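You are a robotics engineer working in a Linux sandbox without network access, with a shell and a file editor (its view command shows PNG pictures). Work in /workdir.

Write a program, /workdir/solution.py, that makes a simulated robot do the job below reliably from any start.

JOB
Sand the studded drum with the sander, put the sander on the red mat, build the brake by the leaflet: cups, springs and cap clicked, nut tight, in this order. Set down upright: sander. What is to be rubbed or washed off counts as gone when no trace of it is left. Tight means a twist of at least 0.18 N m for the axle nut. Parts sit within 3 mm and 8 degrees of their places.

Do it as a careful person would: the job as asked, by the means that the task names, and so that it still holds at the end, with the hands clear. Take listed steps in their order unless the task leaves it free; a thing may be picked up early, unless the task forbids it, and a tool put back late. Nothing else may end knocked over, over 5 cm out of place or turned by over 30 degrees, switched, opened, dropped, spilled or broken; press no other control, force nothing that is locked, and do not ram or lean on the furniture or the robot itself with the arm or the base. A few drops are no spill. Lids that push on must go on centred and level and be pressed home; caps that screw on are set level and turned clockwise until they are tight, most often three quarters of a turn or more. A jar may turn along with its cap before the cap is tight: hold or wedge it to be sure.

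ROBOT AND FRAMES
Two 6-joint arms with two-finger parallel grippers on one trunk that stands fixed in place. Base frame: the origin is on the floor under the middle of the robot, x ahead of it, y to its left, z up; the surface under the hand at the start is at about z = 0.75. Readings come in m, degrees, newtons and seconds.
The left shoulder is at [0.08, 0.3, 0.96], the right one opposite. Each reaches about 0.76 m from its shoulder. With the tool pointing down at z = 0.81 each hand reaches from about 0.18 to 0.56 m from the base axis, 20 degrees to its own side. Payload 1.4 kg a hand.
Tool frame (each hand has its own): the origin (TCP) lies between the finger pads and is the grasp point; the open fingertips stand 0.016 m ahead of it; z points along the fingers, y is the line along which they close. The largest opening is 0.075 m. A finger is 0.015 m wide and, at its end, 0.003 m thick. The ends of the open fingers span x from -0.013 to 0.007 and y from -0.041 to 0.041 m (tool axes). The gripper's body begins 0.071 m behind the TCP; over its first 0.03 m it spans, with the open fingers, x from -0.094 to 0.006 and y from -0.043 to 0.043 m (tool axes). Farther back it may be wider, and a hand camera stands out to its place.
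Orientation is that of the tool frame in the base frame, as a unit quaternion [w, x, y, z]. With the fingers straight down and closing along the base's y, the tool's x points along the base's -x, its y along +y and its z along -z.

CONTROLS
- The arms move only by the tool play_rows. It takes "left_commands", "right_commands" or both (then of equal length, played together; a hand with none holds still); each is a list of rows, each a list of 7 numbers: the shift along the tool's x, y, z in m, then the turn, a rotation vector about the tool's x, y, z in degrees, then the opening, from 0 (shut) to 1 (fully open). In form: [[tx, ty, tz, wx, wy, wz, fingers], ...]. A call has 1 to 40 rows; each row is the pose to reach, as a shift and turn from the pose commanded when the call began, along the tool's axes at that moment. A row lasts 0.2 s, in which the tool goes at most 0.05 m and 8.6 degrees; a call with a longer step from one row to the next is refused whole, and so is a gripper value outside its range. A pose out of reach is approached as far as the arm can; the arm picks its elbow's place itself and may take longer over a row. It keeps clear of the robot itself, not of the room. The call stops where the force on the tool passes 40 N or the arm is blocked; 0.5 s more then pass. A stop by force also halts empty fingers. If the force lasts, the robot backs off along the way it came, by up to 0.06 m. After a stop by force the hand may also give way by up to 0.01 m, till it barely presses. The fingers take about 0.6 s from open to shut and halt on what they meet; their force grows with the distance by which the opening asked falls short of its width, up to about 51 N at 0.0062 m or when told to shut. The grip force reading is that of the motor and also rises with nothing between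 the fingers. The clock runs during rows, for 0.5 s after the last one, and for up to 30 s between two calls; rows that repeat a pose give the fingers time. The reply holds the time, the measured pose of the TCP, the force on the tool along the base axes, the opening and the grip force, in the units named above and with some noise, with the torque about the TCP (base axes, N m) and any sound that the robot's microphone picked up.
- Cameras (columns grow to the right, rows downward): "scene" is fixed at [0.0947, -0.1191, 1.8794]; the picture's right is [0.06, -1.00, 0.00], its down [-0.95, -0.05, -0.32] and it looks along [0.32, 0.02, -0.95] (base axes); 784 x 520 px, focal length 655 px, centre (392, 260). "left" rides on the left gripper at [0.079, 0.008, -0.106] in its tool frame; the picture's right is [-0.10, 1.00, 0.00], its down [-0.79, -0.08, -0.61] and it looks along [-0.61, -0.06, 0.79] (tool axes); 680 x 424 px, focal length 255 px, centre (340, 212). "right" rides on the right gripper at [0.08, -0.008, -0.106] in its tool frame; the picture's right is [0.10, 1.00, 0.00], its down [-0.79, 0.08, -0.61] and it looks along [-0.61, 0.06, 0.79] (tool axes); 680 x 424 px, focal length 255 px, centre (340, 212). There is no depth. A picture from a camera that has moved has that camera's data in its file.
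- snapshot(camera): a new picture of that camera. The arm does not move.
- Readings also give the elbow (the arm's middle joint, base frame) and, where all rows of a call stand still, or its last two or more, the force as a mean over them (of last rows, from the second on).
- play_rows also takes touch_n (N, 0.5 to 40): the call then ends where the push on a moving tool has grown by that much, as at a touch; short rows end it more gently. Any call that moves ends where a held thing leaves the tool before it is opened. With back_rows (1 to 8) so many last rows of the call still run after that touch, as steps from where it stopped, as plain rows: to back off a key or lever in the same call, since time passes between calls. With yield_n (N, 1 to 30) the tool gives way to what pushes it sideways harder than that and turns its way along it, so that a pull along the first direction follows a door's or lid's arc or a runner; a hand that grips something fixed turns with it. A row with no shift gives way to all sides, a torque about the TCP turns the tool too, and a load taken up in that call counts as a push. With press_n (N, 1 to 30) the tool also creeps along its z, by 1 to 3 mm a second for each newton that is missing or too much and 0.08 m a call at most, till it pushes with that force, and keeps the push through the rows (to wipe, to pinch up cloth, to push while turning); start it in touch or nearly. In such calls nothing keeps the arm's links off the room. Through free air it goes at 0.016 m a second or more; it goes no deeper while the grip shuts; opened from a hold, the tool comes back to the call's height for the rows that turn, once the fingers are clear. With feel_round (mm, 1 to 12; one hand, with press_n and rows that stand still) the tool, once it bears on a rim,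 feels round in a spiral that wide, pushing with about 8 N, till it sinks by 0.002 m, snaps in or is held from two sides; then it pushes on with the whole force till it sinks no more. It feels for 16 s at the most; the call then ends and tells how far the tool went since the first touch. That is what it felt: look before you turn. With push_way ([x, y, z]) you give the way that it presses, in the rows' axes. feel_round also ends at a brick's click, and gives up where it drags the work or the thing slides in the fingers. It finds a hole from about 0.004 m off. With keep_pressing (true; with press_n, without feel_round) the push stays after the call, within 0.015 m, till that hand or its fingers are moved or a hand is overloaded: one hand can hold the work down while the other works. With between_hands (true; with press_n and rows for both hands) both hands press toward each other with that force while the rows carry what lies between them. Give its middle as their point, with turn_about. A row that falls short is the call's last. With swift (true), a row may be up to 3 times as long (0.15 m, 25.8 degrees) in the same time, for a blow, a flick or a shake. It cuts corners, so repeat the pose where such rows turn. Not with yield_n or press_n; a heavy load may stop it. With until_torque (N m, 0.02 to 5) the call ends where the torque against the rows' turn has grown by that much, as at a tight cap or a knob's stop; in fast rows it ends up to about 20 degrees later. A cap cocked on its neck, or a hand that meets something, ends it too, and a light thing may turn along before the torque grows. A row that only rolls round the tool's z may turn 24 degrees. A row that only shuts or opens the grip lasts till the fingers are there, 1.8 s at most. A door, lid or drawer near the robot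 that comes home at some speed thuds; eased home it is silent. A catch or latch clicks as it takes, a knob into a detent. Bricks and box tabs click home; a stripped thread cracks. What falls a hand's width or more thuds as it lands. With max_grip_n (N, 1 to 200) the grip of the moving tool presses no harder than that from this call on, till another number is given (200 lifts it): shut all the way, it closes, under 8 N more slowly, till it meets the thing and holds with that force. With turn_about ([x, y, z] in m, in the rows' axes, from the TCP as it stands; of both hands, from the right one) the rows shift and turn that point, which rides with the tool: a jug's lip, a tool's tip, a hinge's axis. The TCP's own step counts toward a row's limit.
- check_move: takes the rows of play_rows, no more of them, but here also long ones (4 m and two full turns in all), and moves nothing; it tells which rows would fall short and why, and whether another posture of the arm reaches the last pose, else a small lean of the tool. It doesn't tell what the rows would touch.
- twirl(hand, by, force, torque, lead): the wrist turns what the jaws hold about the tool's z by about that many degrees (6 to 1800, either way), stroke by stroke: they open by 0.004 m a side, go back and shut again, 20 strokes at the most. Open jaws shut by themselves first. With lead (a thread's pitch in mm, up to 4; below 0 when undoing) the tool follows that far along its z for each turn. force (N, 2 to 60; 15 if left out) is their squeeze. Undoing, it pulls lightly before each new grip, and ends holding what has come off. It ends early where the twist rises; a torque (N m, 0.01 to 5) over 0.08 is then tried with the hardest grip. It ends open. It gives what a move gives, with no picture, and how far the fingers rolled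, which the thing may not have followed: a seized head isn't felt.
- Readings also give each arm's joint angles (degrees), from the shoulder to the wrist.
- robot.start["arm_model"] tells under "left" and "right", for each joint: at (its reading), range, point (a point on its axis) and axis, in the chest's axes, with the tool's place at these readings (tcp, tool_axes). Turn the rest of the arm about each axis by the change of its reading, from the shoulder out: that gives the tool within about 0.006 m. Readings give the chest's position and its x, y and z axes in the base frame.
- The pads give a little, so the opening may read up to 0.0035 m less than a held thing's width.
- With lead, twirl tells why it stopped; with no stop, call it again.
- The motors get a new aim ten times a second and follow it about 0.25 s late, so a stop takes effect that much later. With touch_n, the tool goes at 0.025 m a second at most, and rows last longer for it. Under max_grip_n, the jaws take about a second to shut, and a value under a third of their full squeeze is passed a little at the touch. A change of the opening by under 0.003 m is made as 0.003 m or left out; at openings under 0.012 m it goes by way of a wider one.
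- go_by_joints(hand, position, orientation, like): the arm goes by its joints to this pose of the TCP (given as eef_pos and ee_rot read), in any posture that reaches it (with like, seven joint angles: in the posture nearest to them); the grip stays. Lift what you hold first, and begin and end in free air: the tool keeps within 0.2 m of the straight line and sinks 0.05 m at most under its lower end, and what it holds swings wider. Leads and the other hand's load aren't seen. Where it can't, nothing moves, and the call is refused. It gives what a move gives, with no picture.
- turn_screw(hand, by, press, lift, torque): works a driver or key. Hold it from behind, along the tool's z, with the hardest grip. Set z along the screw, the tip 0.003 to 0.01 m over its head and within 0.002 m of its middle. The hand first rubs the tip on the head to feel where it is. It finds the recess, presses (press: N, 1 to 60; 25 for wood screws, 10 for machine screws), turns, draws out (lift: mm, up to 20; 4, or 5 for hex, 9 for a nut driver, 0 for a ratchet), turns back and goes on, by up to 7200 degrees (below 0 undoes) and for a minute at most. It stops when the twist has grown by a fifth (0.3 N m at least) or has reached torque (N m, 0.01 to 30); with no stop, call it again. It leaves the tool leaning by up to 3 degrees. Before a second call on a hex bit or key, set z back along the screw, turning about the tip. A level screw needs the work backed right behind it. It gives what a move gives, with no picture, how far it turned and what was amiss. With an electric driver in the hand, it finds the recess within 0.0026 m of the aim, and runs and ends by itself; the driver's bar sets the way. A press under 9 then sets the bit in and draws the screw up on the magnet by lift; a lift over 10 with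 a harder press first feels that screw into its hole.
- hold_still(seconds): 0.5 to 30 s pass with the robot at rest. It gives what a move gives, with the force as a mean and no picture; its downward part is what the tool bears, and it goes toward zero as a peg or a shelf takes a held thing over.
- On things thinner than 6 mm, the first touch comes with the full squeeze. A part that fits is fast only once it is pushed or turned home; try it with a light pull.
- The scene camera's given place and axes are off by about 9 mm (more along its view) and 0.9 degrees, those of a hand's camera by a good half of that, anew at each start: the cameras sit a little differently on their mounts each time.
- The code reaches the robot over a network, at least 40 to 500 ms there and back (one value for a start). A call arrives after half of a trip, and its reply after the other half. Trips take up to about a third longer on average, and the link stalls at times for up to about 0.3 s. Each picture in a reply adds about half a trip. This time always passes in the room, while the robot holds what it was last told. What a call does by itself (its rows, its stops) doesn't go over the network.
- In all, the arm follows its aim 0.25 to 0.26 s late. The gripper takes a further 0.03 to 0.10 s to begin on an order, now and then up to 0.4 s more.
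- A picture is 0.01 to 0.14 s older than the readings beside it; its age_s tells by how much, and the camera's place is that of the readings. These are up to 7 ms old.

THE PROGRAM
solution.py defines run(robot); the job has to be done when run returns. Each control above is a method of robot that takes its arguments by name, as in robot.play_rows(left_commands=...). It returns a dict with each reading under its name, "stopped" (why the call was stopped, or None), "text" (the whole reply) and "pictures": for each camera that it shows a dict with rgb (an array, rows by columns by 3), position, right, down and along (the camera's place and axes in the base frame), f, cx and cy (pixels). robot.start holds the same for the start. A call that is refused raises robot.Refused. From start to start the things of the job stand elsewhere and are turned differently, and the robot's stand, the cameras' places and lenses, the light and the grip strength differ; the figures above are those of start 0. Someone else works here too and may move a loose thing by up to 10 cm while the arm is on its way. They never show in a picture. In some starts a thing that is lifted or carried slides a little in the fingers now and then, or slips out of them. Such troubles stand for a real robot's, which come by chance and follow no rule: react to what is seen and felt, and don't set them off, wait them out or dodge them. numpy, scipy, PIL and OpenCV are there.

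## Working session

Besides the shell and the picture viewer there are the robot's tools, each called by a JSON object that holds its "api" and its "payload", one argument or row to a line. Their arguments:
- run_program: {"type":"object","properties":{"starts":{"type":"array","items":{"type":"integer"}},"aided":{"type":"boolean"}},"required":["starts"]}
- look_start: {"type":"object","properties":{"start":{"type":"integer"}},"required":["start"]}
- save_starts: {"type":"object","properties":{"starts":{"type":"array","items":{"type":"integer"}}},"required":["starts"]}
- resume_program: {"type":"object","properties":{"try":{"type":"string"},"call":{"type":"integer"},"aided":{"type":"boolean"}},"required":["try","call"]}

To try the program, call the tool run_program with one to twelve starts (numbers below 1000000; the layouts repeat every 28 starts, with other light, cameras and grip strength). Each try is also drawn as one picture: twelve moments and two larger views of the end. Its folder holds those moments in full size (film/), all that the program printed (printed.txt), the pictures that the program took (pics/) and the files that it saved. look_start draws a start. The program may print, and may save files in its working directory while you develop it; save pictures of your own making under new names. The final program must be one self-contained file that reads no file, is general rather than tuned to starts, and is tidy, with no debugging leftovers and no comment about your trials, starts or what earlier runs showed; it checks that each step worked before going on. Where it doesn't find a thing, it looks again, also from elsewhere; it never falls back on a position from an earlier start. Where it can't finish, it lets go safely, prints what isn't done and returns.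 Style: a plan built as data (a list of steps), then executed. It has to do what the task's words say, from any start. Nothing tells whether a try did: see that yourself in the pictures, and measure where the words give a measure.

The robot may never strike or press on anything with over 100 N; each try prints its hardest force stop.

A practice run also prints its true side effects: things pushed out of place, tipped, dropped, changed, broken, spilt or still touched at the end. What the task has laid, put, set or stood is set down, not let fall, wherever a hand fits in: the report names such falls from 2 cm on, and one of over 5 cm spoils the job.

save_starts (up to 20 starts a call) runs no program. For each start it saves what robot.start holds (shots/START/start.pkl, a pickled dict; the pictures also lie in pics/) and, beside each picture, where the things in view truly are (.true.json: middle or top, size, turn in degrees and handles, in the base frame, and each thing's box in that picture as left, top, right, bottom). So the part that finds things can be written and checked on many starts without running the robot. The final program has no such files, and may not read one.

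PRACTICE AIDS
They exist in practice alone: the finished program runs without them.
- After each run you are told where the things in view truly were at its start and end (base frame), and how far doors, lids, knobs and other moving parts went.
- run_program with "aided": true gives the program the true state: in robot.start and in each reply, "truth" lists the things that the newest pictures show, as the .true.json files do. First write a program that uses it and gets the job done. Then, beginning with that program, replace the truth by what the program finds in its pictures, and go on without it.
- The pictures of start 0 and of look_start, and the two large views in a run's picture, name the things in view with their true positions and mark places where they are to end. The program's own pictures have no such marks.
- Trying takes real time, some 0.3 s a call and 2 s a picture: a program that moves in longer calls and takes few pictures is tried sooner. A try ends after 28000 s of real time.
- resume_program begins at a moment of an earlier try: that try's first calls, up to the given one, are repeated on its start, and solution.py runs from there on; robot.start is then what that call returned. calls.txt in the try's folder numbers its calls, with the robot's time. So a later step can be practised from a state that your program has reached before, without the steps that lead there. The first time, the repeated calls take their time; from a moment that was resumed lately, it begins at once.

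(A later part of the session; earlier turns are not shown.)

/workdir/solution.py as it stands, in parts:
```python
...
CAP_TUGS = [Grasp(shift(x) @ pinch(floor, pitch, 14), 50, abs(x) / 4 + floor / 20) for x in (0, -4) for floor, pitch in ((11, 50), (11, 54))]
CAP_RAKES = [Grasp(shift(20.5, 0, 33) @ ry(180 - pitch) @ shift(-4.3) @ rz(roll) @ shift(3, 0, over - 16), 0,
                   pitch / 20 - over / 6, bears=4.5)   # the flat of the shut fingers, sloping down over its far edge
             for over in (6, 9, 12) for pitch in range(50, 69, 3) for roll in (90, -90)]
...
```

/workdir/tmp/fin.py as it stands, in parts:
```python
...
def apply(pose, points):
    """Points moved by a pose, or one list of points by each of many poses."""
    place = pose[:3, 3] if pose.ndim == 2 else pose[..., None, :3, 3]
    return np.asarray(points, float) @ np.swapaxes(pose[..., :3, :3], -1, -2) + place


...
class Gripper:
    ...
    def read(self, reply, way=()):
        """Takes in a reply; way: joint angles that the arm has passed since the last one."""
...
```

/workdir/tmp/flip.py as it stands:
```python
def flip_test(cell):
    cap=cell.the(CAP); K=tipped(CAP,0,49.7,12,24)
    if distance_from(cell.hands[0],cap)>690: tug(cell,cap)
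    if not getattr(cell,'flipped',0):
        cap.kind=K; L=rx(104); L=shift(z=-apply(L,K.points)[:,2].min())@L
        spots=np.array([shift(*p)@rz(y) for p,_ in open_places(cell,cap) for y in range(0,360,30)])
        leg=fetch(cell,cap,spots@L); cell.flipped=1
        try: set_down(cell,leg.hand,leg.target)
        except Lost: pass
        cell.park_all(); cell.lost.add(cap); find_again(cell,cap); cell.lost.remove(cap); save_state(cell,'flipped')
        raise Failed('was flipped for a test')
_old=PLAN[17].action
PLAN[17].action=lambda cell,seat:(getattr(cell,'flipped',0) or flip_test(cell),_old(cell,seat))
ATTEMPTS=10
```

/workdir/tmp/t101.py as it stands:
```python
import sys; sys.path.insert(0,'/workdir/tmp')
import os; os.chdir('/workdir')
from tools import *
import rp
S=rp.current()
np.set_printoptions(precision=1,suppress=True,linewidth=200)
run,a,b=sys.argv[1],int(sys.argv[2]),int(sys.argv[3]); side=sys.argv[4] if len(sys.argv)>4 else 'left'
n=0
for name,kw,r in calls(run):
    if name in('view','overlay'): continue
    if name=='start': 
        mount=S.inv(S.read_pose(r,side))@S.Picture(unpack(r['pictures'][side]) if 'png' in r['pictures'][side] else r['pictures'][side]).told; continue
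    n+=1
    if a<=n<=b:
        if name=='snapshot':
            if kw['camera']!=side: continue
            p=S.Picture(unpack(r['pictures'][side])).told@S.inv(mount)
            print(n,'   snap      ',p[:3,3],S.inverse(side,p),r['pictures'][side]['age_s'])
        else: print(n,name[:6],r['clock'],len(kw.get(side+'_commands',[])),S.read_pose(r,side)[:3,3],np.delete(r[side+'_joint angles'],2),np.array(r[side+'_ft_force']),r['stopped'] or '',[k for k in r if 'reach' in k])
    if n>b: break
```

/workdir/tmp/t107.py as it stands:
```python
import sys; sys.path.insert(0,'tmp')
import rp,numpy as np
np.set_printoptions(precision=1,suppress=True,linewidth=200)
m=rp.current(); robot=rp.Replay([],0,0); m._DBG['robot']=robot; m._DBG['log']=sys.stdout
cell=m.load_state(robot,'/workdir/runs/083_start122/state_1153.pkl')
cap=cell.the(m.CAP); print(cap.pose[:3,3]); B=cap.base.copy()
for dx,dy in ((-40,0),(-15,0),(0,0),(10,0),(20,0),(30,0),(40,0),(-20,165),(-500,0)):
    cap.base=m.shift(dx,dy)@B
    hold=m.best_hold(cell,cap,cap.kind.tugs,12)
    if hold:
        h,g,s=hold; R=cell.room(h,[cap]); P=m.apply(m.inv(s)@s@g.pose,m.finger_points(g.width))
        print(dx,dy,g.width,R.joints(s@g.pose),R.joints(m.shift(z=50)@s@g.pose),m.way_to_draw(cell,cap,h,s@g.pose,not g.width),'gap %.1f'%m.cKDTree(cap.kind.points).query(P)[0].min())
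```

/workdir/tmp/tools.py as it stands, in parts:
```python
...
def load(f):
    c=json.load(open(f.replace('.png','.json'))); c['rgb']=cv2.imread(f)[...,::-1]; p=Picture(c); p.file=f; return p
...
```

```bash
cd /workdir; tail -14 runs/099_start122/log.txt | cut -c1-200; python tmp/t101.py 099_start122 3 12 left 2>&1 | cut -c1-230; python tmp/t101.py 099_start122 51 62 left 2>&1 | cut -c1-230;  python tmp/t101.py 099_start122 102 114 left 2>&1 | cut -c1-230; tmp/lg 099_122 0 8;  tmp/lg 099_122 47 69
```

```text
    return step.do(cell)
           ~~~~~~~^^^^^^
  File "solution.py", line 3244, in do
    self.action(cell, *[self.seat] if self.seat else [])
    ~~~~~~~~~~~^^^^^^^^^^^^^^^^^^^^^^^^^^^^^^^^^^^^^^^^^
  File "solution.py", line 3461, in <lambda>
    PLAN[17].action=lambda cell,seat:(getattr(cell,'flipped',0) or flip_test(cell),_old(cell,seat))
                                                                   ~~~~~~~~~^^^^^^
  File "solution.py", line 3450, in flip_test
    cap=cell.the(CAP); K=tipped(CAP,0,49.7,12,24)
  File "solution.py", line 1427, in the
    return next(thing for thing in self.things if thing.kind is kind)
StopIteration

3 play_r 2233.7 3 [798.8 293.8  47.4] [  1.1  82.5  42.7  -8.7  77.7 -96.8] [-2.5  0.   0.4]  []
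4    snap       [797.9 293.2  47.4] [  1.2  82.   43.8  -9.5  78.  -96.7] 0.126
5 play_r 2235.9 4 [807.2 293.9  42.8] [  1.   87.7  32.4  -3.2  77.8 -96.8] [ 0.2 -0.6  0.7]  []
6 play_r 2237.8 4 [809.2 294.6  26.2] [  1.   92.6  26.5  -2.6  77.8 -96.8] [-0.9 -0.7  1.7]  []
7 play_r 2238.9 1 [805.9 296.2  20.8] [  0.9  91.4  30.   -4.5  77.8 -96.8] [-5.2 -0.8  0. ]  []
8 play_r 2240.0 1 [806.3 296.3  21. ] [  0.9  91.7  29.3  -4.   77.8 -96.8] [ 0.8 -0.3 -1. ]  []
9 play_r 2242.2 4 [805.7 295.7  10.5] [  0.9  94.   26.8  -3.7  77.8 -96.8] [ 5.  -0.5 -2.4] stopped in row 4 (left hand): the arm was blocked (hand on something outside); the commanded pose is now the measured one []
10 play_r 2246.5 17 [741.8 295.3   6. ] [  1.1  73.5  71.1 -25.9  78.1 -96.5] [ 2.2 -0.9  0.5]  []
11 play_r 2247.8 2 [737.1 295.1   0.8] [  1.2  73.1  71.7 -24.3  78.3 -96.5] [ 0.2  0.4 -2.7]  []
12 play_r 2249.2 3 [738.5 295.1  26. ] [  1.2  69.2  72.7 -21.1  78.5 -96.4] [ 3.7  0.6 -1.8]  []
51    snap       [729.  295.4  41.2] [ -2.7  73.8  42.1  16.   74.2 -13. ] 0.133
52 play_r 2343.2 7 [734.3 295.5  26.5] [ -2.6  81.2  29.3  23.1  74.2 -13.2] [-3.   0.4  1.2]  []
53 play_r 2344.5 1 [741.1 295.7  42.6] [ -2.7  79.2  31.1  20.7  74.2 -12.9] [ 6.1  0.9 -1.2]  []
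54 play_r 2345.6 1 [741.8 295.5  35.2] [ -2.6  81.5  27.9  22.2  74.4 -12.9] [ 4.4  1.4 -0.2]  []
55 play_r 2347.4 4 [738.  295.1  11.5] [ -2.5  82.1  31.9  18.   74.5 -13.3] [-7.5 -0.2  0.6]  []
56 play_r 2348.6 1 [739.1 298.3  11.6] [ -2.8  83.4  28.9  20.   74.4 -13.2] [4.4 0.1 0.7]  []
57 play_r 2349.7 1 [740.  298.7  12.2] [ -2.8  83.   29.7  19.1  74.5 -13.1] [ 4.6  0.1 -1.5]  []
58 play_r 2350.8 1 [739.9 298.8  12.1] [ -2.8  83.   29.7  19.1  74.5 -13.1] [ 1.8 -0.5 -0.5]  []
59 play_r 2352.0 1 [740.8 298.8  13.6] [ -2.9  83.6  28.2  20.1  74.5 -12.9] [-1.6 -0.2  0.1]  []
60 play_r 2356.9 1 [747.5 298.2  30.9] [ -2.8  81.4  30.3  17.6  74.4 -12.4] [-2.8 -0.4 -0.1]  []
61 play_r 2358.4 1 [744.9 298.6  27.5] [ -2.8  81.4  30.6  18.1  74.6 -12.4] [-4.9  0.   0.2]  []
62 play_r 2359.5 1 [747.9 299.   37. ] [ -2.9  80.4  31.3  17.4  74.5 -12.2] [-2.6  0.4 -1.4]  []
102    snap       [732.1 294.8  46. ] [ -2.9  73.8  41.5  15.7  72.8 -14.1] 0.119
103 play_r 2500.4 10 [730.5 294.9  11.9] [ -3.   85.7  22.4  27.5  72.3 -14.6] [ 2.5  0.1 -1. ]  []
104 play_r 2501.5 1 [749.8 298.4  61. ] [ -3.1  80.   26.9  22.   72.4 -14.6] [ 3.3 -0.5  0.1]  []
105 play_r 2502.8 1 [738.3 297.5  29. ] [ -3.1  87.   17.   29.6  72.4 -14.6] [-1.2  0.4  1.6]  []
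106 play_r 2504.2 3 [735.7 298.5   2.8] [ -3.2  89.1  18.3  27.   72.6 -14.6] [1.3 0.  0.6]  []
107 play_r 2505.3 1 [745.5 299.2  24.6] [ -3.2  84.7  24.3  21.9  72.5 -14.6] [0.1 0.1 0.1]  []
108 play_r 2506.4 1 [740.5 299.7   8.2] [ -3.3  89.   18.   25.9  72.5 -14.6] [ 2.3 -0.2 -1.1]  []
109 play_r 2507.5 1 [744.2 298.6  21.9] [ -3.2  86.6  20.5  24.6  72.6 -14.6] [-1.9 -0.1  0.8]  []
110 play_r 2508.9 1 [749.2 297.4  32.4] [ -3.1  85.4  21.7  23.   72.5 -14.6] [ 2.4  0.1 -2.7]  []
111 play_r 2510.0 1 [740.9 296.   10.6] [ -3.   88.7  18.3  25.9  72.5 -14.7] [-2.2  0.   0.7]  []
112 play_r 2511.0 1 [740.  295.6   5.2] [ -3.   88.5  19.7  24.8  72.5 -14.5] [-1.7 -1.8 -0.5]  []
113 play_r 2512.8 3 [741.6 295.4  14.9] [ -2.9  86.1  22.8  23.4  72.5 -14.5] [-4.   0.3  0.7]  []
114 play_r 2514.8 5 [743.2 295.   66.7] [ -2.9  80.2  23.9  27.   72.5 -14.4] [-0.8  0.3 -0.6]  []
[0] resumed 1153 0.003
[0] STEP 17 click the cap on t 2225.2 cpu 0.7
[0] choose 3.0 left 112.0
[1] moved l 19 0.4 3.5
[2] look l cap:0.70/175 f0.64 s2.0 
[4] look l cap:0.66/172 f0.56 s2.4 
[8] took cap left off [-0.8 1.5 0.4 -0.1 -0 0.1] opening 0.0 [0.8 -0.3 -1 ]
[8] tug [-55 0.7 0 ] 0
 File "solution.py",line 3443,in run
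 carry_out(cell,PLAN[k]); cell.step=k+1; save_state(cell,f'before {k+1}')
 ~~~~~~~~~^^^^^^^^^^^^^^
 File "solution.py",line 3313,in carry_out
 return step.do(cell)
 ~~~~~~~^^^^^^
 File "solution.py",line 3244,in do
 self.action(cell,*[self.seat] if self.seat else [])
 ~~~~~~~~~~~^^^^^^^^^^^^^^^^^^^^^^^^^^^^^^^^^^^^^^^^^
 File "solution.py",line 3461,in <lambda>
 PLAN[17].action=lambda cell,seat:(getattr(cell,'flipped',0) or flip_test(cell),_old(cell,seat))
 ~~~~~~~~~^^^^^^
 File "solution.py",line 3450,in flip_test
 cap=cell.the(CAP); K=tipped(CAP,0,49.7,12,24)
 File "solution.py",line 1427,in the
 return next(thing for thing in self.things if thing.kind is kind)
StopIteration
[47] look s drum:0.56/304 f0.56 s0.5 
[47] again 0 cap False 1.84 [740.3 290.8 14.9]
[47] route cap 2.0 2 l23@[740 291 0]:1.3 l23@[387 320 30]:0.6
[48] moved l 29 0.9 18.3
[49] look l cap:0.72/168 f0.81 s1.3 
[51] look l cap:0.52/153 f0.81 s1.9 
[60] took cap left off [19.4 -1.9 4.1 0.4 2.3 -0 ] opening 0.0 [-2.8 -0.4 -0.1]
[61] FAILED click the cap on the cap is not where it should be <lambda>:3461 flip_test:3455 fetch:1909 take:1822 grip:1754
[64] moved l 7 2.6 7.8
[65] look l drum:0.00/0 f0.79 s0.2 
[66] moved l 12 0.5 4.2
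[67] look l drum:0.00/0 f0.80 s0.3 
[68] moved l 26 1.0 5.6
[69] look s drum:0.58/304 f0.58 s0.5 
[69] again 0 cap False 1.42 [740.3 291.3 14.9]
[69] perched False 1.43 [737 292.2 5.9 1.1 -1.3 -0.9]
```

```bash
cd /workdir; tmp/e <<'E'
cut('i_kinds','''CAP_TUGS =''','''CAP_RAKES =''','')
sub('i_kinds','''pitch / 20 - over / 6, bears''','''pitch / 30 - over / 12, bears''')
sub('i_kinds','''for over in (6, 9, 12)''','''for over in (6, 8, 11)''')
sub('i_kinds','''tugs=CAP_TUGS + CAP_RAKES, squeeze=18.0, reach=690.0)''','''tugs=CAP_RAKES, squeeze=18.0, reach=665.0)''')
sub('j_cell','''return next(thing for thing in self.things if thing.kind is kind)''','''return [thing for thing in self.things if thing.kind is kind][0]''')
E
sed -i 's/cap=cell.the(CAP); K/cap=[t for t in cell.things if t.kind.name=="cap"][0]; K/; s/>690/>665/' tmp/flip.py; tmp/b -1 083_start122 1153; python tmp/t107.py | grep -v choose; cat tmp/flip.py >> solution.py; python - <<'E'
import json,glob,numpy as np
o=[]
for s in range(28):
    for g in glob.glob(f'/workdir/shots/{s}/pics/*.true.json'):
        t=json.load(open(g)); t=t if isinstance(t,list) else t['things']
        c=[x for x in t if x['name']=='dust cap']
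        if c: p=np.array(c[0]['centre'])*1000; o.append((s,int(min(np.hypot(p[0]-60,p[1]-y) for y in(300,-300))))); break
print(o)
E
```

```text
!! ATTR belief sum 383
[769.9  290.06  -0.09]
-40 0 0 [-2.39 75.64 52.07 -3.79 89.22 89.3 ] [-2.37 69.33 52.93  1.65 89.23 89.31] [-54.99   0.77   0.  ] gap 2.2
-15 0 0 [  2.21  81.18  51.47 -20.3   79.46 -94.48] [  2.22  73.44  55.32 -16.41  79.47 -94.47] [-54.99   0.75   0.  ] gap 2.5
0 0 0 [  2.15  86.76  39.44 -13.84  79.41 -94.5 ] [  2.17  78.54  44.62 -10.81  79.42 -94.49] [-55.     0.73   0.  ] gap 2.5
10 0 0 [  2.03  89.24  33.72 -10.6   79.29 -94.55] [  2.04  80.64  39.8   -8.08  79.31 -94.54] [-55.     0.72   0.  ] gap 3.4
-20 165 0 [-10.54  85.06  43.03 -15.93  81.54 -93.59] [-10.53  77.04  47.73 -12.61  81.55 -93.58] [-52.67 -15.85   0.  ] gap 2.5
-500 0 0 [-15.42  40.03 117.06  52.81  48.07 -40.78] [-15.4   31.66 116.    62.22  48.06 -40.75] [19.69 34.82  0.  ] gap 2.1
[(0, 553), (1, 547), (2, 512), (3, 575), (4, 712), (5, 652), (6, 526), (7, 669), (8, 650), (9, 585), (10, 709), (11, 636), (12, 534), (13, 601), (14, 568), (15, 559), (16, 629), (17, 591), (18, 551), (19, 678), (20, 657), (21, 583), (22, 503), (23, 579), (24, 603), (25, 650), (26, 548), (27, 565)]
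```

{"api": "resume_program", "payload": {
  "try": "083_start122",
  "call": 1153,
  "aided": true
}}

```text
start 122: the program ran to its end; ended at 2568 s after 164 calls; force stops 1, the hardest at 40 N; side effects: none; picture: runs/100_start122/film.png
truly, at the start (base frame, m): sander middle [0.375, -0.229, 0.768], turned -90.0 degrees; studded drum middle [0.531, -0.201, 0.798], turned 92.0 degrees; red mat top [0.31, -0.27, 0.755], turned -90.0 degrees; wheel cylinder middle [0.637, 0.17, 0.763], turned -38.0 degrees; relined shoe middle [0.46, 0.442, 0.764], turned 104.0 degrees; wheel bearing middle [0.288, 0.468, 0.756], turned -126.0 degrees; relined shoe middle [0.332, 0.164, 0.764], turned 49.0 degrees; wheel bearing middle [0.287, -0.043, 0.756], turned 63.0 degrees; spacer tube middle [0.368, 0.263, 0.772], turned -107.0 degrees; axle washer middle [0.315, 0.035, 0.763], turned -90.0 degrees; hold-down cup middle [0.379, 0.309, 0.756], turned 110.0 degrees; hold-down cup middle [0.296, 0.309, 0.756], turned -95.0 degrees; return spring middle [0.484, 0.254, 0.754], turned 122.0 degrees; return spring middle [0.601, 0.361, 0.754], turned 169.0 degrees; axle nut middle [0.38, -0.063, 0.756], turned 116.0 degrees; dust cap middle [0.769, 0.292, 0.765], turned -95.0 degrees
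truly, at the end (base frame, m): sander middle [0.306, -0.273, 0.773], turned -61.0 degrees; studded drum middle [0.495, 0.07, 0.841], turned 142.0 degrees; red mat top [0.31, -0.27, 0.755], turned -90.0 degrees; dust cap middle [0.495, 0.07, 0.898], turned -90.0 degrees; cork-lined disc middle [0.405, -0.59, 0.819], turned 0.0 degrees; cork-lined disc middle [0.405, -0.56, 0.819], turned 0.0 degrees; cork-lined disc middle [0.405, -0.62, 0.819], turned 0.0 degrees; cork-lined disc middle [0.405, -0.53, 0.819], turned 0.0 degrees; steel disc middle [0.405, -0.65, 0.818], turned 90.0 degrees; cork-lined disc middle [0.405, -0.5, 0.819], turned 0.0 degrees; steel disc middle [0.405, -0.68, 0.818], turned 90.0 degrees; steel disc middle [0.405, -0.71, 0.818], turned 90.0 degrees; steel disc middle [0.405, -0.74, 0.818], turned -90.0 degrees
truly, parts that move: light switch rocker turns from -7 (shut) to 7 (open) degrees: 7 at the start, 7 to 7 on the way, 7 at the end
click the cap on: the cap was out of reach and has been drawn nearer
click the cap on: the cap was out of reach and has been drawn nearer
click the cap on: the cap was out of reach and has been drawn nearer
click the cap on: was flipped for a test
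click the cap on: the cap had tipped over and has been set up again
click the cap on: the cap is not where it should be
```

```bash
cd /workdir; tmp/lg 100_122 0 99999 "took|FAILED|again|perch|END|route|down|bear|HEARD|saved" 150 | head -60
```

```text
[13] took cap left off [-0.2 4.6 -3.6 0.1 0.1 -0 ] opening 0.0 [4.2 0.3 -2.9]
[17] FAILED click the cap on the cap was out of reach and has been drawn nearer <lambda>:3460 flip_test:3450 tug:1806
[27] again 0 cap False 1.80 [768.7 291.1 14.9]
[35] took cap left off [0.4 -4.4 0.3 0.2 0 0 ] opening 0.0 [-4 -0.4 -0.1]
[39] FAILED click the cap on the cap was out of reach and has been drawn nearer <lambda>:3460 flip_test:3450 tug:1806
[49] again 0 cap False 1.81 [726.6 291.9 14.9]
[55] took cap left off [-0.4 0.7 -1.4 0 -0 0.1] opening 0.5 [-3 0.3 1.1]
[59] FAILED click the cap on the cap was out of reach and has been drawn nearer <lambda>:3460 flip_test:3450 tug:1806
[68] again 0 cap False 1.82 [676.3 289.7 14.9]
[68] route cap 0.7 3 l23@[676 290 0]:0.1 l23@[387 321 30]:0.6
[76] took cap left off [-0.9 0.2 -1.7 0 0 -0 ] opening 49.4 [0.7 -0.4 0.4]
[78] route cap 0.6 1 l1@[675 290 27]:0.0 l1@[387 321 30]:0.6
[82] down [-0.1 1 4.2] [0 -0.8 9.5]
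[93] again 0 cap True 1.93 [386.4 365.4 14.9]
[93] saved flipped 1246
[93] FAILED click the cap on was flipped for a test <lambda>:3460 flip_test:3458
[93] route cap 1.3 1 l14@[386 365 0]:1.4 l14@[537 269 36]:-0.1
[101] took cap left off [-0 0.6 1 -0.2 0.2 -0.1] opening 58.5 [1.1 1.4 -0.1]
[103] route cap -0.1 1 l1@[389 366 32]:0.0 l1@[537 269 36]:-0.1
[109] down [-2.2 0.1 -1.3] [-2.7 -0.7 5.3]
[113] FAILED click the cap on the cap had tipped over and has been set up again stand_up:1935
[121] again 0 cap False 1.57 [454.3 259.3 14.8]
[121] perched True 1.85 [455.7 258.2 -5.5 3.1 1.3 5.5]
[121] route cap 1.5 1 l14@[456 258 -6]:1.6 l14@[537 269 36]:-0.1
[132] took cap left off [-0.6 -1.5 0.2 0.1 0 0.3] opening 49.4 [-0.8 0.5 -0.3]
[133] FAILED click the cap on the cap is not where it should be stand_up:1933 fetch:1908 take:1821 grip:1753
[141] again 0 cap False 1.75 [457.6 259.7 14.9]
[141] route cap -0.0 1 l6@[458 260 0]:-0.1 l6@[500 69 133]:0.1
[147] took cap left off [-0.9 1.4 0.4 -0 0.3 0.2] opening 49.4 [0.2 -1 2 ]
[149] route cap 0.1 1 l1@[454 258 35]:0.0 l1@[500 69 133]:0.1
[157] bear 14 [-1.2 1.8 6.4] [-0.1 -0.3 -0.1]
[158] HEARD snap
[158] bear 20 [-5.6 1.7 -1.4] [-0.1 0.3 -1.2]
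[163] saved before 18 1316
[164] END ok
```

```bash
cd /workdir && cat tmp/b && grep -n "class Rummage" -A70 src/p_find.py
```

```text
#!/bin/bash
# tmp/b upto [run n]...
cd /workdir; U=$1; shift; R=""; while [ -n "$2" ]; do R="$R('$1',$2),"; shift; shift; done; echo "UPTO=$U; RESUME=[$R]" > tmp/par.py; tmp/build.sh tmp/run17.py tmp/par.py; python tmp/final.py tmp/fin.py; python tmp/lint.py tmp/fin.py
165:class Rummage(Search):
166-    """Looks for a thing that may have come down askew and on top of others."""
167-
168-    doubt = np.array([10, 10, 4, 8, 8, 8])
169-
170-    def __init__(self, spot, views, known, name):
171-        super().__init__(shift(*spot[:2]), box(-120, 120, -120, 120), views, [thing for thing in known if thing.kind.name == name])
172-        self.faces += [apply(thing.pose, thing.kind.shape.faces) for thing in known]
173-        spindle = np.concatenate([NO_FACES] + [apply(thing.pose, SPINDLE.faces) for thing in known if thing.kind is PLATE])
174-        for view in self.views:
175-            view.open &= view.uncovered(spindle)
176-        points = np.concatenate([apply(inv(self.grid) @ thing.pose, thing.kind.points) for thing in known])
177-        self.tops = np.zeros(self.size + 2)
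178-        np.maximum.at(self.tops, tuple(np.clip(points[:, :2] / CELL_SIZE + 1.5, 0, self.size + 1).astype(int).T), points[:, 2])
179-        self.tops = self.tops[1:-1, 1:-1]
180-
181-    def berths(self, kind):
182-        highest = ndimage.maximum_filter(self.tops, int(np.ptp(kind.points, axis=0).max() / CELL_SIZE))
183-        lowest = ndimage.minimum_filter(self.tops, 5)
184-        return [(0, floor, (highest > floor - 4) & (lowest < floor + 8)) for floor in np.arange(0, min(highest.max(), 140) + 4, 6)]
185-
186-
187-def yaws_to_try(kind, lie):
188-    if len(kind.turns) > 6 or kind in (PLATE, DRUM):
189-        return [0]
190-    if kind is LEAFLET:
191-        return np.arange(-66, 67, 6)   # it faces the robot
192-    return np.arange(0, 360 / (len(kind.turns) if lean(lie) < 1 else 1), 15)
```

```bash
cd /workdir && cat src/q_survey.py
```

```text
# ---------------------------------------------------------------------------------------------
# The survey: the plate is found, the hands are measured against it, and then all else is sought.
# ---------------------------------------------------------------------------------------------

SIGHT_LINE = unit([-0.25, 0.0, 1.0])   # from a hand's camera, clear of the fingers
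AHEAD, WORK_AREA = box(200, 1000, -500, 600), box(-320, 360, -500, 520)
SURVEY_SPOTS = ((-190, 340), (30, 300), (220, 300), (100, 110), (-170, 110), (-160, -110), (40, -240), (-160, -340))
OUTER_SPOTS = ((-235, 400), (-60, 420), (190, 400), (230, 130), (-235, 200), (-235, -10), (-235, -230), (90, -380))
WANTED = (DRUM, MAT, SANDER, RIGHT_SHOE, LEFT_SHOE, CAP, BEARING, BEARING, SPACER, WASHER, SPRING, SPRING, NUT, CUP, CUP, CYLINDER)
JUST_FOUND = np.array([6, 6, 0.3, 0.05, 0.05, 3])
LEAST_MERITS = (1.6, 1.55, 1.45, 1.3)   # of a find, round by round


def outlooks(cell, hand, point, facing=None):
    """Ever new poses from which a hand's camera has a point in clear view, rather from where it is facing; each with its cost."""
    yaw, pitch, swing, distance = np.mgrid[-45:46:15, -15:56:10, -20:21:20, 170:531:30].reshape(4, -1)
    poses = rz(heading(point - shoulder(hand.side)) + yaw) @ ry(180 - pitch) @ rx(swing)
    poses[:, :3, 3] = point - apply(poses, [hand.mount[:3, 3]])[:, 0] - distance[:, None] * (poses[:, :3, :3] @ SIGHT_LINE)
    room = cell.room(hand)
    joints = room.joints(poses)
    costs = strain(joints) + np.abs(distance - 230) / 50 + np.abs(pitch - 10) / 40 + np.where(poses[:, 2, 3] > 135, 0, np.inf)
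    if facing is not None:
        costs += np.degrees(np.arccos(-poses[:, :3, :3] @ SIGHT_LINE @ facing)) / 6
    near = point + unit(apply(poses, [hand.mount[:3, 3]])[:, 0] - point)[:, None] * np.arange(45, 130, 12)[:, None]
    costs[costs < np.inf] += 3 * (1 - room.gap(near[costs < np.inf]) / 20)   # for what stands in the line of sight
    while costs.min() < np.inf:
        k = costs.argmin()
        if room.free(poses[k:k + 1], FULL_OPENING)[0] >= WAY_MARGIN:
            yield costs[k], poses[k]
            costs += 4 * np.exp(-np.nansum(np.square(joints - joints[k]), axis=1) / 30 ** 2)
        costs[k] = np.inf


def next_view(outlook):
    for _, pose in outlook:
        return pose
    raise Failed("there is no clear view")


def view_from(cell, camera, doubt=0.5):
    picture = camera.snapshot()
    if cell.plate:
        cell.look(camera, cell.marks, 0, picture)
    held = [apply(hand.held.pose, hand.held.kind.shape.faces) for hand in cell.hands if hand.held]
    return View(picture, camera.eye, np.concatenate([cell.hiders(camera), camera.fingers, *held]), doubt)


def views_of(cell, spots, ranks):
    """Views of some spots on the bench, from the outlooks of some ranks of the better hand, and a view of it all."""
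    shots, views = [], []
    for spot, rank in itertools.product(spots, ranks):
        options = [(*option, hand) for hand in cell.hands for option in itertools.islice(outlooks(cell, hand, spot), rank, rank + 1)]
        shots += sorted(options, key=lambda option: option[0])[:1]
    for _, pose, hand in sorted(shots, key=lambda shot: (shot[2].parked, shot[2].side)):
        with contextlib.suppress(NoWay):
            cell.travel(hand, pose, None if hand.held else FULL_OPENING)
            views.append(view_from(cell, hand))
    cell.park_all()
    return views + [view_from(cell, cell.watcher)]


def seek(cell, wanted, spots):
    """Finds a thing for each of some kinds: first at some spots, then all over the bench and from other sides."""
    wanted, views = list(wanted), []
    for attempt, least in enumerate(LEAST_MERITS):
        views += views_of(cell, spots, [attempt])
        search, spots = Search(cell.plate.pose, WORK_AREA, views, cell.things), []
        for kind in list(wanted):
            merit, like, pose = search.find(SHOES if kind in SHOES else [kind], 4 + attempt)
            pose = pose @ rz(0 if like is kind else 180)
            LOG("seek", attempt, kind.name, f"{merit:.2f}", apply(inv(cell.plate.pose), pose[:3, 3]), search.last)
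            if merit > least:
                search.note(kind, pose)
                cell.add(kind, pose, doubt_of(kind))
                wanted.remove(kind)
            else:
                spots += [apply(pose, kind.middle)] if kind is not LEAFLET else survey_spots(cell)[4:6]
        if not wanted:
            return
        if attempt and LEAFLET not in wanted:
            spots += survey_spots(cell, OUTER_SPOTS + SURVEY_SPOTS * (attempt - 1))
    raise Failed(f"the {wanted[0].name} is nowhere to be seen")


def doubt_of(kind):
    """About a thing that has just been found where it lies flat."""
    return JUST_FOUND + (kind is SPRING or kind in TIPPED) * np.array([0, 0, 0.3, 3, 3, 0])


def find_again(cell, thing):
    """Finds a thing that has been moved or has fallen; it may lie on its side, or on top of others."""
    place, name = apply(thing.pose, thing.kind.middle) * [1, 1, 0], thing.kind.name
    on_plate = np.linalg.norm((place - cell.plate.pose[:3, 3])[:2]) < 100
    kinds = [kind for kind in dict.fromkeys(WANTED + TIPPED) if kind.name == name]
    others = [other for other in cell.things if other is not thing]
    thing.put(shift(*place) @ lying(thing.kind, 0), JUST_FOUND)
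    views, spots = views_of(cell, [place + SHOE_WEB * on_plate * UP], [0, 1]), []
    for attempt, least in enumerate(LEAST_MERITS):
        if attempt:
            views += views_of(cell, spots, [attempt + 1])
        merit, kind, pose = Search(cell.plate.pose, WORK_AREA, views, others).find(kinds, 4 + attempt)
        doubt, middle = doubt_of(kind), apply(pose, kind.middle)
        least -= 0.35 * (kind is thing.kind and np.hypot(*(middle - place)[:2]) < 10)   # it has stayed where it was
        LOG("again", attempt, name, kind in TIPPED, f"{merit:.2f}", middle)
        spots = [middle] + survey_spots(cell, ((), SURVEY_SPOTS, OUTER_SPOTS, ())[attempt])
        if thing.kind not in (DRUM, MAT) and (merit < least or cell.room(cell.hands[0], [thing]).gap(apply(pose, kind.points)) < 10):
            perched = Rummage(place if merit < least else middle, views, others, name).find(kinds, 4 + attempt)
            LOG("perched", perched[1] in TIPPED, f"{perched[0]:.2f}", pose_step(perched[2]))
            spots += [apply(perched[2], kind.middle)]
            if perched[0] > merit + 0.08:
                (merit, kind, pose), doubt = perched, ASTRAY
        if merit > least:
            thing.kind = kind
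            return thing.put(pose, doubt)
    raise Hopeless(f"the {name} is nowhere to be seen")


def survey_spots(cell, spots=SURVEY_SPOTS):
    return [apply(cell.plate.pose, [*spot, 0]) for spot in spots]


def find_fingers(cell, hand):
    """The fingers in a hand's picture show where its camera sits."""
    belief, picture = cell.belief, hand.snapshot()
    ways = np.eye(len(belief.mean))[belief.blocks[hand.side, "mount"]][:3]
    fits = [belief.fit(picture, hand.camera, hand.sights, hand.body, 0, (8, *SPREADS), step @ ways)
            for step in itertools.product((-6, 0, 6), (-6, 0, 6), (-12, 0, 12))]
    belief.accept(max(fits, key=lambda fit: sum(fit.scores) - fit.surprise / 30))


def find_plate(cell):
    """Finds the plate with cameras that are not yet measured."""
    views = [view_from(cell, cell.watcher, 1.0)]
    for hand in cell.hands:
        hand.forget()
        find_fingers(cell, hand)
        hand.go(shift(z=max(185 - hand.pose[2, 3], 0)) @ hand.pose @ ry(-15))
        hand.sync()
    for yaw in (-15, 10, -40):
        for hand in cell.hands:
            side = SIDES[hand.side]
            cell.move(hand, tool_pose([330, side * 200, 235], side * yaw, 15))
            views.append(view_from(cell, hand, 4.0))
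            cell.park(hand)
        views.append(view_from(cell, cell.watcher, 1.0))
        search = Search(np.eye(4), AHEAD, views)
        merit, _, pose = search.find([PLATE], 8)
        LOG("plate", merit, pose_step(pose), search.last)
        if merit > 1.1:
            return cell.add(PLATE, shift(*pose[:2, 3]), [15, 15, 0.7, 0.01, 0.01, 6])
    raise Failed("the backing plate is nowhere to be seen")


def turn_plate(cell, hand, picture):
    """Turns the plate's pose to where its pins fit a picture best."""
    base = shift(*cell.plate.base[:2, 3])

    def merit(yaw):
        cell.plate.base = base @ rz(yaw)
        return cell.belief.fit(picture, hand.camera, [cell.plate.sight], hand.solid, 60, (12, 8, *SPREADS)).scores[0]

    cell.plate.base = base @ rz(max(range(-60, 61, 10), key=merit))


def measure_hand(cell, hand, first):
    """Looks at the plate from several sides, which shows the arm's and the camera's errors."""
    good = 0
    for _, pose in itertools.islice(outlooks(cell, hand, apply(cell.plate.pose, [0, 0, 60])), 12):
        with contextlib.suppress(NoWay):
            cell.travel(hand, pose)
            picture = hand.snapshot()
            if first and not good:
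                turn_plate(cell, hand, picture)
            good += cell.look(hand, [cell.plate], 60 if good < 3 else 10, picture, 0.53, (12, 8, *SPREADS))
        if good == 5:
            hand.measured = True
            return
    raise Failed(f"the {hand.side} hand cannot make out the backing plate")


def nearer_hand(cell, thing):
    return min(cell.hands, key=lambda hand: distance_from(hand, thing))


def tell_shoes_apart(cell):
    """The shoes are mirror images with much the same outline; a close look at each shows which is which."""
    shoes = [cell.the(kind) for kind in SHOES]
    views = views_of(cell, [apply(shoe.pose, shoe.kind.middle) for shoe in shoes], [0])
    search = Search(cell.plate.pose, WORK_AREA, views, [thing for thing in cell.things if thing not in shoes])
    ways = [[(*search.tried(kind, shoe.pose @ rz(0 if kind is shoe.kind else 180)), kind) for shoe, kind in zip(shoes, kinds)]
            for kinds in (SHOES, SHOES[::-1])]
    LOG("shoes", [[round(float(f[0]), 2) for f in way] for way in ways])
    for shoe, (_, pose, kind) in zip(shoes, max(ways, key=lambda way: way[0][0] + way[1][0])):
        shoe.kind = kind
        shoe.put(pose, JUST_FOUND)


def survey(cell):
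    cell.things, cell.plate, cell.lost = [], None, set()
    cell.plate = find_plate(cell)
    nearer = nearer_hand(cell, cell.plate)
    measure_hand(cell, nearer, True)
    measure_hand(cell, cell.other(nearer), False)
    cell.park_all()
    cell.look(cell.watcher, [cell.plate], 24)
    for kind, pose in FIXTURES.items():
        cell.add(kind, cell.plate.pose @ pose, RESTING)
    seek(cell, [LEAFLET], apply(cell.plate.pose, [(30, 120, 60), (30, -120, 60)]))
    seek(cell, WANTED, survey_spots(cell))
    tell_shoes_apart(cell)
```

```bash
cd /workdir && cat src/r_job.py && wc -l src/*.py
```

```text
# ---------------------------------------------------------------------------------------------
# The steps of the job. Each can be begun again after a mishap, and checks its own result.
# ---------------------------------------------------------------------------------------------


def sand_drum(cell):
    drum, rusty, tried = cell.the(DRUM), EIGHTHS, {angle: [] for angle in EIGHTHS}
    if cell.setbacks >= 2 or distance_from(nearer_hand(cell, drum), drum) > SANDING_REACH:
        empty_hands(cell)
        bring_drum_near(cell, drum)
    outward = heading(drum.pose[:3, 3] - shoulder(nearer_hand(cell, drum).side))
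    hand = fetch(cell, cell.the(SANDER), shift(*drum.pose[:2, 3], 100) @ rz(outward) @ spins(4), 10).hand
    for _ in range(6):
        rusty = rusty_ones(cell, hand, drum, rusty)
        if not len(rusty):
            return
        for angle in rusty:
            with contextlib.suppress(NoWay):
                rub(cell, hand, drum, angle, tried[angle])
    raise Failed("some rust is left on the drum")


def put_sander_on_mat(cell):
    sander, mat = cell.the(SANDER), cell.the(MAT)
    leg = fetch(cell, sander, mat.pose @ shift(z=5) @ spins(24))
    set_down(cell, leg.hand, leg.target)
    if np.linalg.norm((sander.pose - mat.pose)[:2, 3]) > 15:
        raise Failed("the sander is not on the mat")


def seated_pose(cell, seat):
    """Of a seat's poses, the one nearest to its thing."""
    return min(seat.poses, key=functools.partial(twist, inv(cell.plate.pose) @ cell.fitted[seat].pose))


def off_seat(cell, seat, pressed):
    """How far a fitted thing is from its seat, as a share of what is allowed; before it is pressed it may sit higher."""
    thing, pose = cell.fitted[seat], cell.plate.pose @ seated_pose(cell, seat)
    off = apply(thing.pose, thing.kind.middle) - apply(pose, thing.kind.middle)
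    LOG("sits", off, lean(inv(pose) @ thing.pose), TT(thing))
    if seat.captive:
        return max(off[2], 0) / (4 if seat.deep else 2.9 if pressed else seat.entry + 4)
    tilt = lean(inv(pose) @ thing.pose) / (30 if thing.kind is SPRING else 8 if pressed else 15)
    return max(tilt, np.linalg.norm(off) / 2.9 if pressed else max(np.hypot(*off[:2]) / 3.5, abs(off[2]) / (seat.entry + 1)))


def check_seat(cell, hand, seat, pressed=True):
    """Makes sure that a thing is in its seat; where one picture leaves doubt, others are taken from other sides."""
    thing = cell.fitted[seat]
    things = list(dict.fromkeys([*cell.marks, thing]))
    heights = np.arange(0, seat.entry + 1, 3) if seat.forces else ()
    if cell.look(hand, things, heights=heights) and off_seat(cell, seat, pressed) < (0.7 if pressed else 1):
        return
    thing.loosen([0, 0, 4, 0, 0, 0] if seat.captive else ASTRAY)
    sightings = 0
    for _, pose in itertools.islice(outlooks(cell, hand, apply(thing.pose, thing.kind.middle)), 3):
        with contextlib.suppress(NoWay):
            cell.travel(hand, pose)
            sightings += cell.look(hand, things, heights=heights)
    if sightings < 2 and seat.captive:
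        return
    if sightings < 2 or off_seat(cell, seat, pressed) >= 1:
        del cell.fitted[seat]
        if sightings < 2:
            raise Lost(thing, "is not in its seat")
        if thing.kind is CYLINDER:
            put_aside(cell, thing)
        raise Failed(f"the {thing.kind.name} sat askew")


def insert(cell, seat, thing):
    """Brings a loose part to its seat and lets it go there; gives the hand that did it."""
    leg = fetch(cell, thing, cell.plate.pose @ seat.poses, seat.entry + seat.clear)
    hand, goal, clicks = leg.hand, inv(cell.plate.pose) @ leg.target, leg.hand.clicks
    held = within_reach(cell, hand, leg.target, (leg.grasp.above, seat.entry + seat.clear), seat.point)
    Insertion(cell, thing, seat, inv(cell.plate.pose) @ held, leg.grasp.above).run()
    if seat.forces and hand.clicks == clicks and not (seat.clicks and leg.grasp.above):
        bear_down(hand, seat.forces[:3])
    if hand.clicks > clicks:
        cell.clicked.add(thing)
    height = (inv(cell.plate.pose @ goal) @ thing.pose)[2, 3]
    let_go(hand, seat.spare)
    cell.fitted[seat] = thing
    thing.put(goal, JUST_SEATED + [0, 0, max(height, 0), 5 * (seat.kind is SPRING), 0, 0], cell.plate)
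    cell.back_off(hand, 40)
    return hand


def has_entered(cell, seat, thing):
    """Whether a thing is so far down the spindle that it needs no more than a press."""
    return height_on_spindle(cell, thing) - seat.poses[0, 2, 3] < (seat.entry - seat.bite if seat.forces else 2.5)


def press_home(cell, hand, seat):
    """Presses a thing till it clicks or, if it is not made to click, till it is seen to be home."""
    thing = cell.fitted[seat]
    for count, allowed in enumerate((0, 0.55, 0.55, 0.7, 0.9)):
        if thing in cell.clicked:
            cell.look(hand, [*cell.marks, thing])
            return
        check_seat(cell, hand, seat, False)
        if not seat.clicks and off_seat(cell, seat, True) < allowed:
            return
        if count and seat.captive and not has_entered(cell, seat, thing):
            del cell.fitted[seat]
            break
        if count < 4:
            clicks = sum(each.clicks for each in cell.hands)
            hand = press(cell, thing, cell.plate.pose @ seated_pose(cell, seat), seat.forces)
            if not hand:
                break
            play = [0, 0, 1, 5 * (seat.kind is SPRING), 0, 0] if seat.clicks else [0, 0, 3, 2, 2, 0]
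            thing.put(seated_pose(cell, seat), JUST_SEATED + play, cell.plate)
            if sum(each.clicks for each in cell.hands) > clicks:
                cell.clicked.add(thing)
    if seat.clicks:
        del cell.fitted[seat]
    raise Failed(f"the {thing.kind.name} does not go home")


def fit(cell, seat):
    hand = nearer_hand(cell, cell.plate)
    if seat not in cell.fitted:
        drum = cell.the(DRUM).pose
        thing = min((thing for thing in cell.things if thing.kind is seat.kind and thing not in cell.fitted.values()),
                    key=lambda thing: (not thing.holder, height_on_spindle(cell, thing), np.linalg.norm((thing.pose - drum)[:2, 3])))
        if seat.captive and thing.holder not in cell.hands and has_entered(cell, seat, thing):   # it has slipped in
            thing.put(seat.poses[0], JUST_SEATED, cell.plate)
            cell.fitted[seat] = thing
        else:
            hand = insert(cell, seat, thing)
    (press_home if seat.forces else check_seat)(cell, hand, seat)


def bring_drum_near(cell, drum):
    goal = lifting_place(cell, drum)
    for thing, gap in in_the_way(cell, drum, goal[None, :2, 3]).items():
        if gap[0] < 10 and movable(cell, thing):
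            put_aside(cell, thing, goal[:2, 3])
    slide_drum(cell, drum, goal)


def fit_drum(cell, seat):
    drum = cell.the(DRUM)
    for _ in range(4):
        plan = carry_plan(cell, drum, drum.pose @ DRUM.turns, np.zeros(4))
        if plan:
            break
        bring_drum_near(cell, drum)
    else:
        raise Failed("the drum cannot be brought within reach of both hands")
    place, grasps, goal = plan
    goal = inv(cell.plate.pose) @ goal
    try:
        yoke = take_drum(cell, drum, place, grasps)
        yoke.bear((5, 9, 11))
        yoke.settle(shift(z=25) @ yoke.place, (8, 6, 2), 10)
        Lowering(cell, drum, seat, goal).run()
        yoke.bear((7, 3, 0))
    except Failed:
        leave_drum(cell, drum, shift(*drum.pose[:2, 3]) @ rz(heading(drum.pose[:3, 0])), None, JUST_FOUND)
        raise
    turned = rz(heading((inv(cell.plate.pose @ goal) @ drum.pose)[:3, 0]))
    leave_drum(cell, drum, goal @ turned, cell.plate, [0.5, 0.5, 1.5, 0.3, 0.3, 3])
    cell.fitted[seat] = drum
    cell.look(cell.hands[0], [drum])
    check_seat(cell, cell.hands[1], seat)


def tighten_nut(cell, seat):
    if seat not in cell.fitted and height_on_spindle(cell, cell.the(NUT)) > NUT_START + 1.5:
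        fit(cell, seat)
    try:
        tighten(cell, cell.the(NUT))
    except Lost:
        cell.fitted.pop(seat, None)
        raise


# ---------------------------------------------------------------------------------------------
# The plan, and its execution.
# ---------------------------------------------------------------------------------------------

ANY_WAY, ACROSS = spins(24), rz([90, -90])
CLICK = {"forces": (14, 20, 25, 30), "clicks": True}
THREAD_START = Seat(NUT, shift(z=NUT_START) @ ANY_WAY, 5.4, bite=7, spare=8)


@dataclass
class Step:
    words: str
    action: object
    seat: Seat = None

    def do(self, cell):
        self.action(cell, *[self.seat] if self.seat else [])


PLAN = [
    Step("find the things", survey),
    Step("sand the drum", sand_drum),
    Step("put the sander on the red mat", put_sander_on_mat),
    Step("set the wheel cylinder in its pocket", fit, Seat(CYLINDER, shift(POCKET, 0, DECK) @ ACROSS, 4.2, doubt=3.0)),
    *(Step(f"lay the {kind.name} on its pins", fit, Seat(kind, shift(z=SHOE_WEB)[None], 11, point=(0, side * HOLD_DOWN[1], 0)))
      for kind, side in ((RIGHT_SHOE, -1), (LEFT_SHOE, 1))),
    *(Step(f"click the {name} cup on", fit,
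           Seat(CUP, shift(0, side * HOLD_DOWN[1], SHOE_WEB + 2.1) @ ANY_WAY, 7.8, slack=4, brink=3, **CLICK))
      for name, side in (("right", -1), ("left", 1))),
    *(Step(f"click the {name} spring in", fit,
           Seat(SPRING, shift(side * SPRING_HOLE[0], 0, SHOE_WEB + 7.3) @ ACROSS, 7.5, point=(0, 0, -13), slack=4, **CLICK))
      for name, side in (("far", 1), ("near", -1))),
    Step("slide the inner bearing down the spindle", fit,
         Seat(BEARING, shift(z=COLLAR_TOP) @ ANY_WAY, SHOULDER_TOP - COLLAR_TOP, 32, captive=True)),
    Step("slide the spacer down the spindle", fit,
         Seat(SPACER, shift(z=COLLAR_TOP + 12) @ ANY_WAY, SHOULDER_TOP - COLLAR_TOP - 12, 32, captive=True)),
    Step("lower the drum over the shoes", fit_drum, Seat(DRUM, shift(z=DRUM_FOOT) @ ANY_WAY, 44, 85, (0, 0, 40), captive=True)),
    Step("press the outer bearing into the hub", fit,
         Seat(BEARING, shift(z=127) @ ANY_WAY, 11.5, 32, bite=1.7, forces=(10, 18, 25, 29, 29), spare=8, captive=True)),
    Step("lay the washer on", fit, Seat(WASHER, shift(z=139) @ ANY_WAY, 17.4, 15, spare=8, captive=True)),
    Step("set the nut on the spindle", fit, THREAD_START),
    Step("tighten the nut", tighten_nut, THREAD_START),
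    Step("click the cap on", fit, Seat(CAP, shift(z=133) @ ANY_WAY, 6, 35, spare=8, **CLICK)),
]
ATTEMPTS = 14
MISHAPS = (Failed, ArithmeticError, LookupError, ValueError)   # also pictures or readings that cannot be reckoned with


def free_hands(cell):
    for hand in cell.hands:
        if not hand.parked:
            hand.weight *= bool(hand.held)
            hand.relax()
            if not hand.held and hand.jaws == 0:
                hand.play([hand.aim], hand.opening + 10)
            cell.back_off(hand, 40 * (cell.room(hand).free(hand.pose[None], hand.opening)[0] < WAY_MARGIN))


def empty_hands(cell):
    for hand in cell.hands:
        if hand.held:
            put_aside(cell, hand.held)


def recover(cell, failure):
    """Frees the hands, finds what was lost, sets down what is held and sets up what has tipped over."""
    free_hands(cell)
    for thing in list(cell.lost):
        find_again(cell, thing)
        cell.lost.remove(thing)
    if not isinstance(failure, Lost):
        empty_hands(cell)
    for thing in cell.things:
        if thing.kind in TIPPED:
            empty_hands(cell)
            stand_up(cell, thing)


def carry_out(cell, step):
    """Does a step, beginning it again after a mishap; raises the last one if it cannot be done."""
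    failure = None
    for cell.setbacks in range(ATTEMPTS):
        try:
            if failure:
                recover(cell, failure)
            return step.do(cell)
        except MISHAPS as error:
            failure = error
            print(f"{step.words}: {failure}")
            LOG("FAILED", step.words, failure, WHERE())
            if isinstance(failure, Hopeless):
                break
            if isinstance(failure, Lost):
                cell.lost.add(failure.thing)
    raise failure


def run(robot):
    cell = Cell(robot)
    for number, step in enumerate(PLAN):
        try:
            carry_out(cell, step)
        except MISHAPS:
            with contextlib.suppress(*MISHAPS):
                free_hands(cell)
                empty_hands(cell)
            print("Not done:", "; ".join(step.words for step in PLAN[number:]))
            break
    else:
        print("The job is done.")
    with contextlib.suppress(*MISHAPS):
        cell.park_all()
   129 src/a_base.py
   139 src/b_shape.py
   139 src/c_fit.py
    73 src/d_kin.py
    41 src/dev0.py
    25 src/dev1.py
   146 src/e_belief.py
    68 src/f_parts.py
   327 src/g_hand.py
   171 src/h_room.py
   163 src/i_kinds.py
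   187 src/j_cell.py
   158 src/k_route.py
   464 src/l_moves.py
   104 src/m_sand.py
   285 src/n_drum.py
    88 src/o_nut.py
   192 src/p_find.py
   212 src/q_survey.py
   293 src/r_job.py
  3404 total
```

```bash
cd /workdir && tmp/e <<'EOF'
sub("q_survey", "            if perched[0] > merit + 0.08:", "            if perched[0] > merit + 0.08 and apply(perched[2], perched[1].points)[:, 2].min() > -4:")
EOF
tmp/b 17; cp tmp/fin.py solution.py; cp tmp/fin.py tmp/final_101.py; rm -rf tmp/src_101; cp -r src tmp/src_101; wc solution.py; grep -n "LOG\|WHERE\|TT(" solution.py | head; python -c "import ast;ast.parse(open('solution.py').read())"
```

```text
!! ATTR belief sum 383
  3302  19765 165478 solution.py
```

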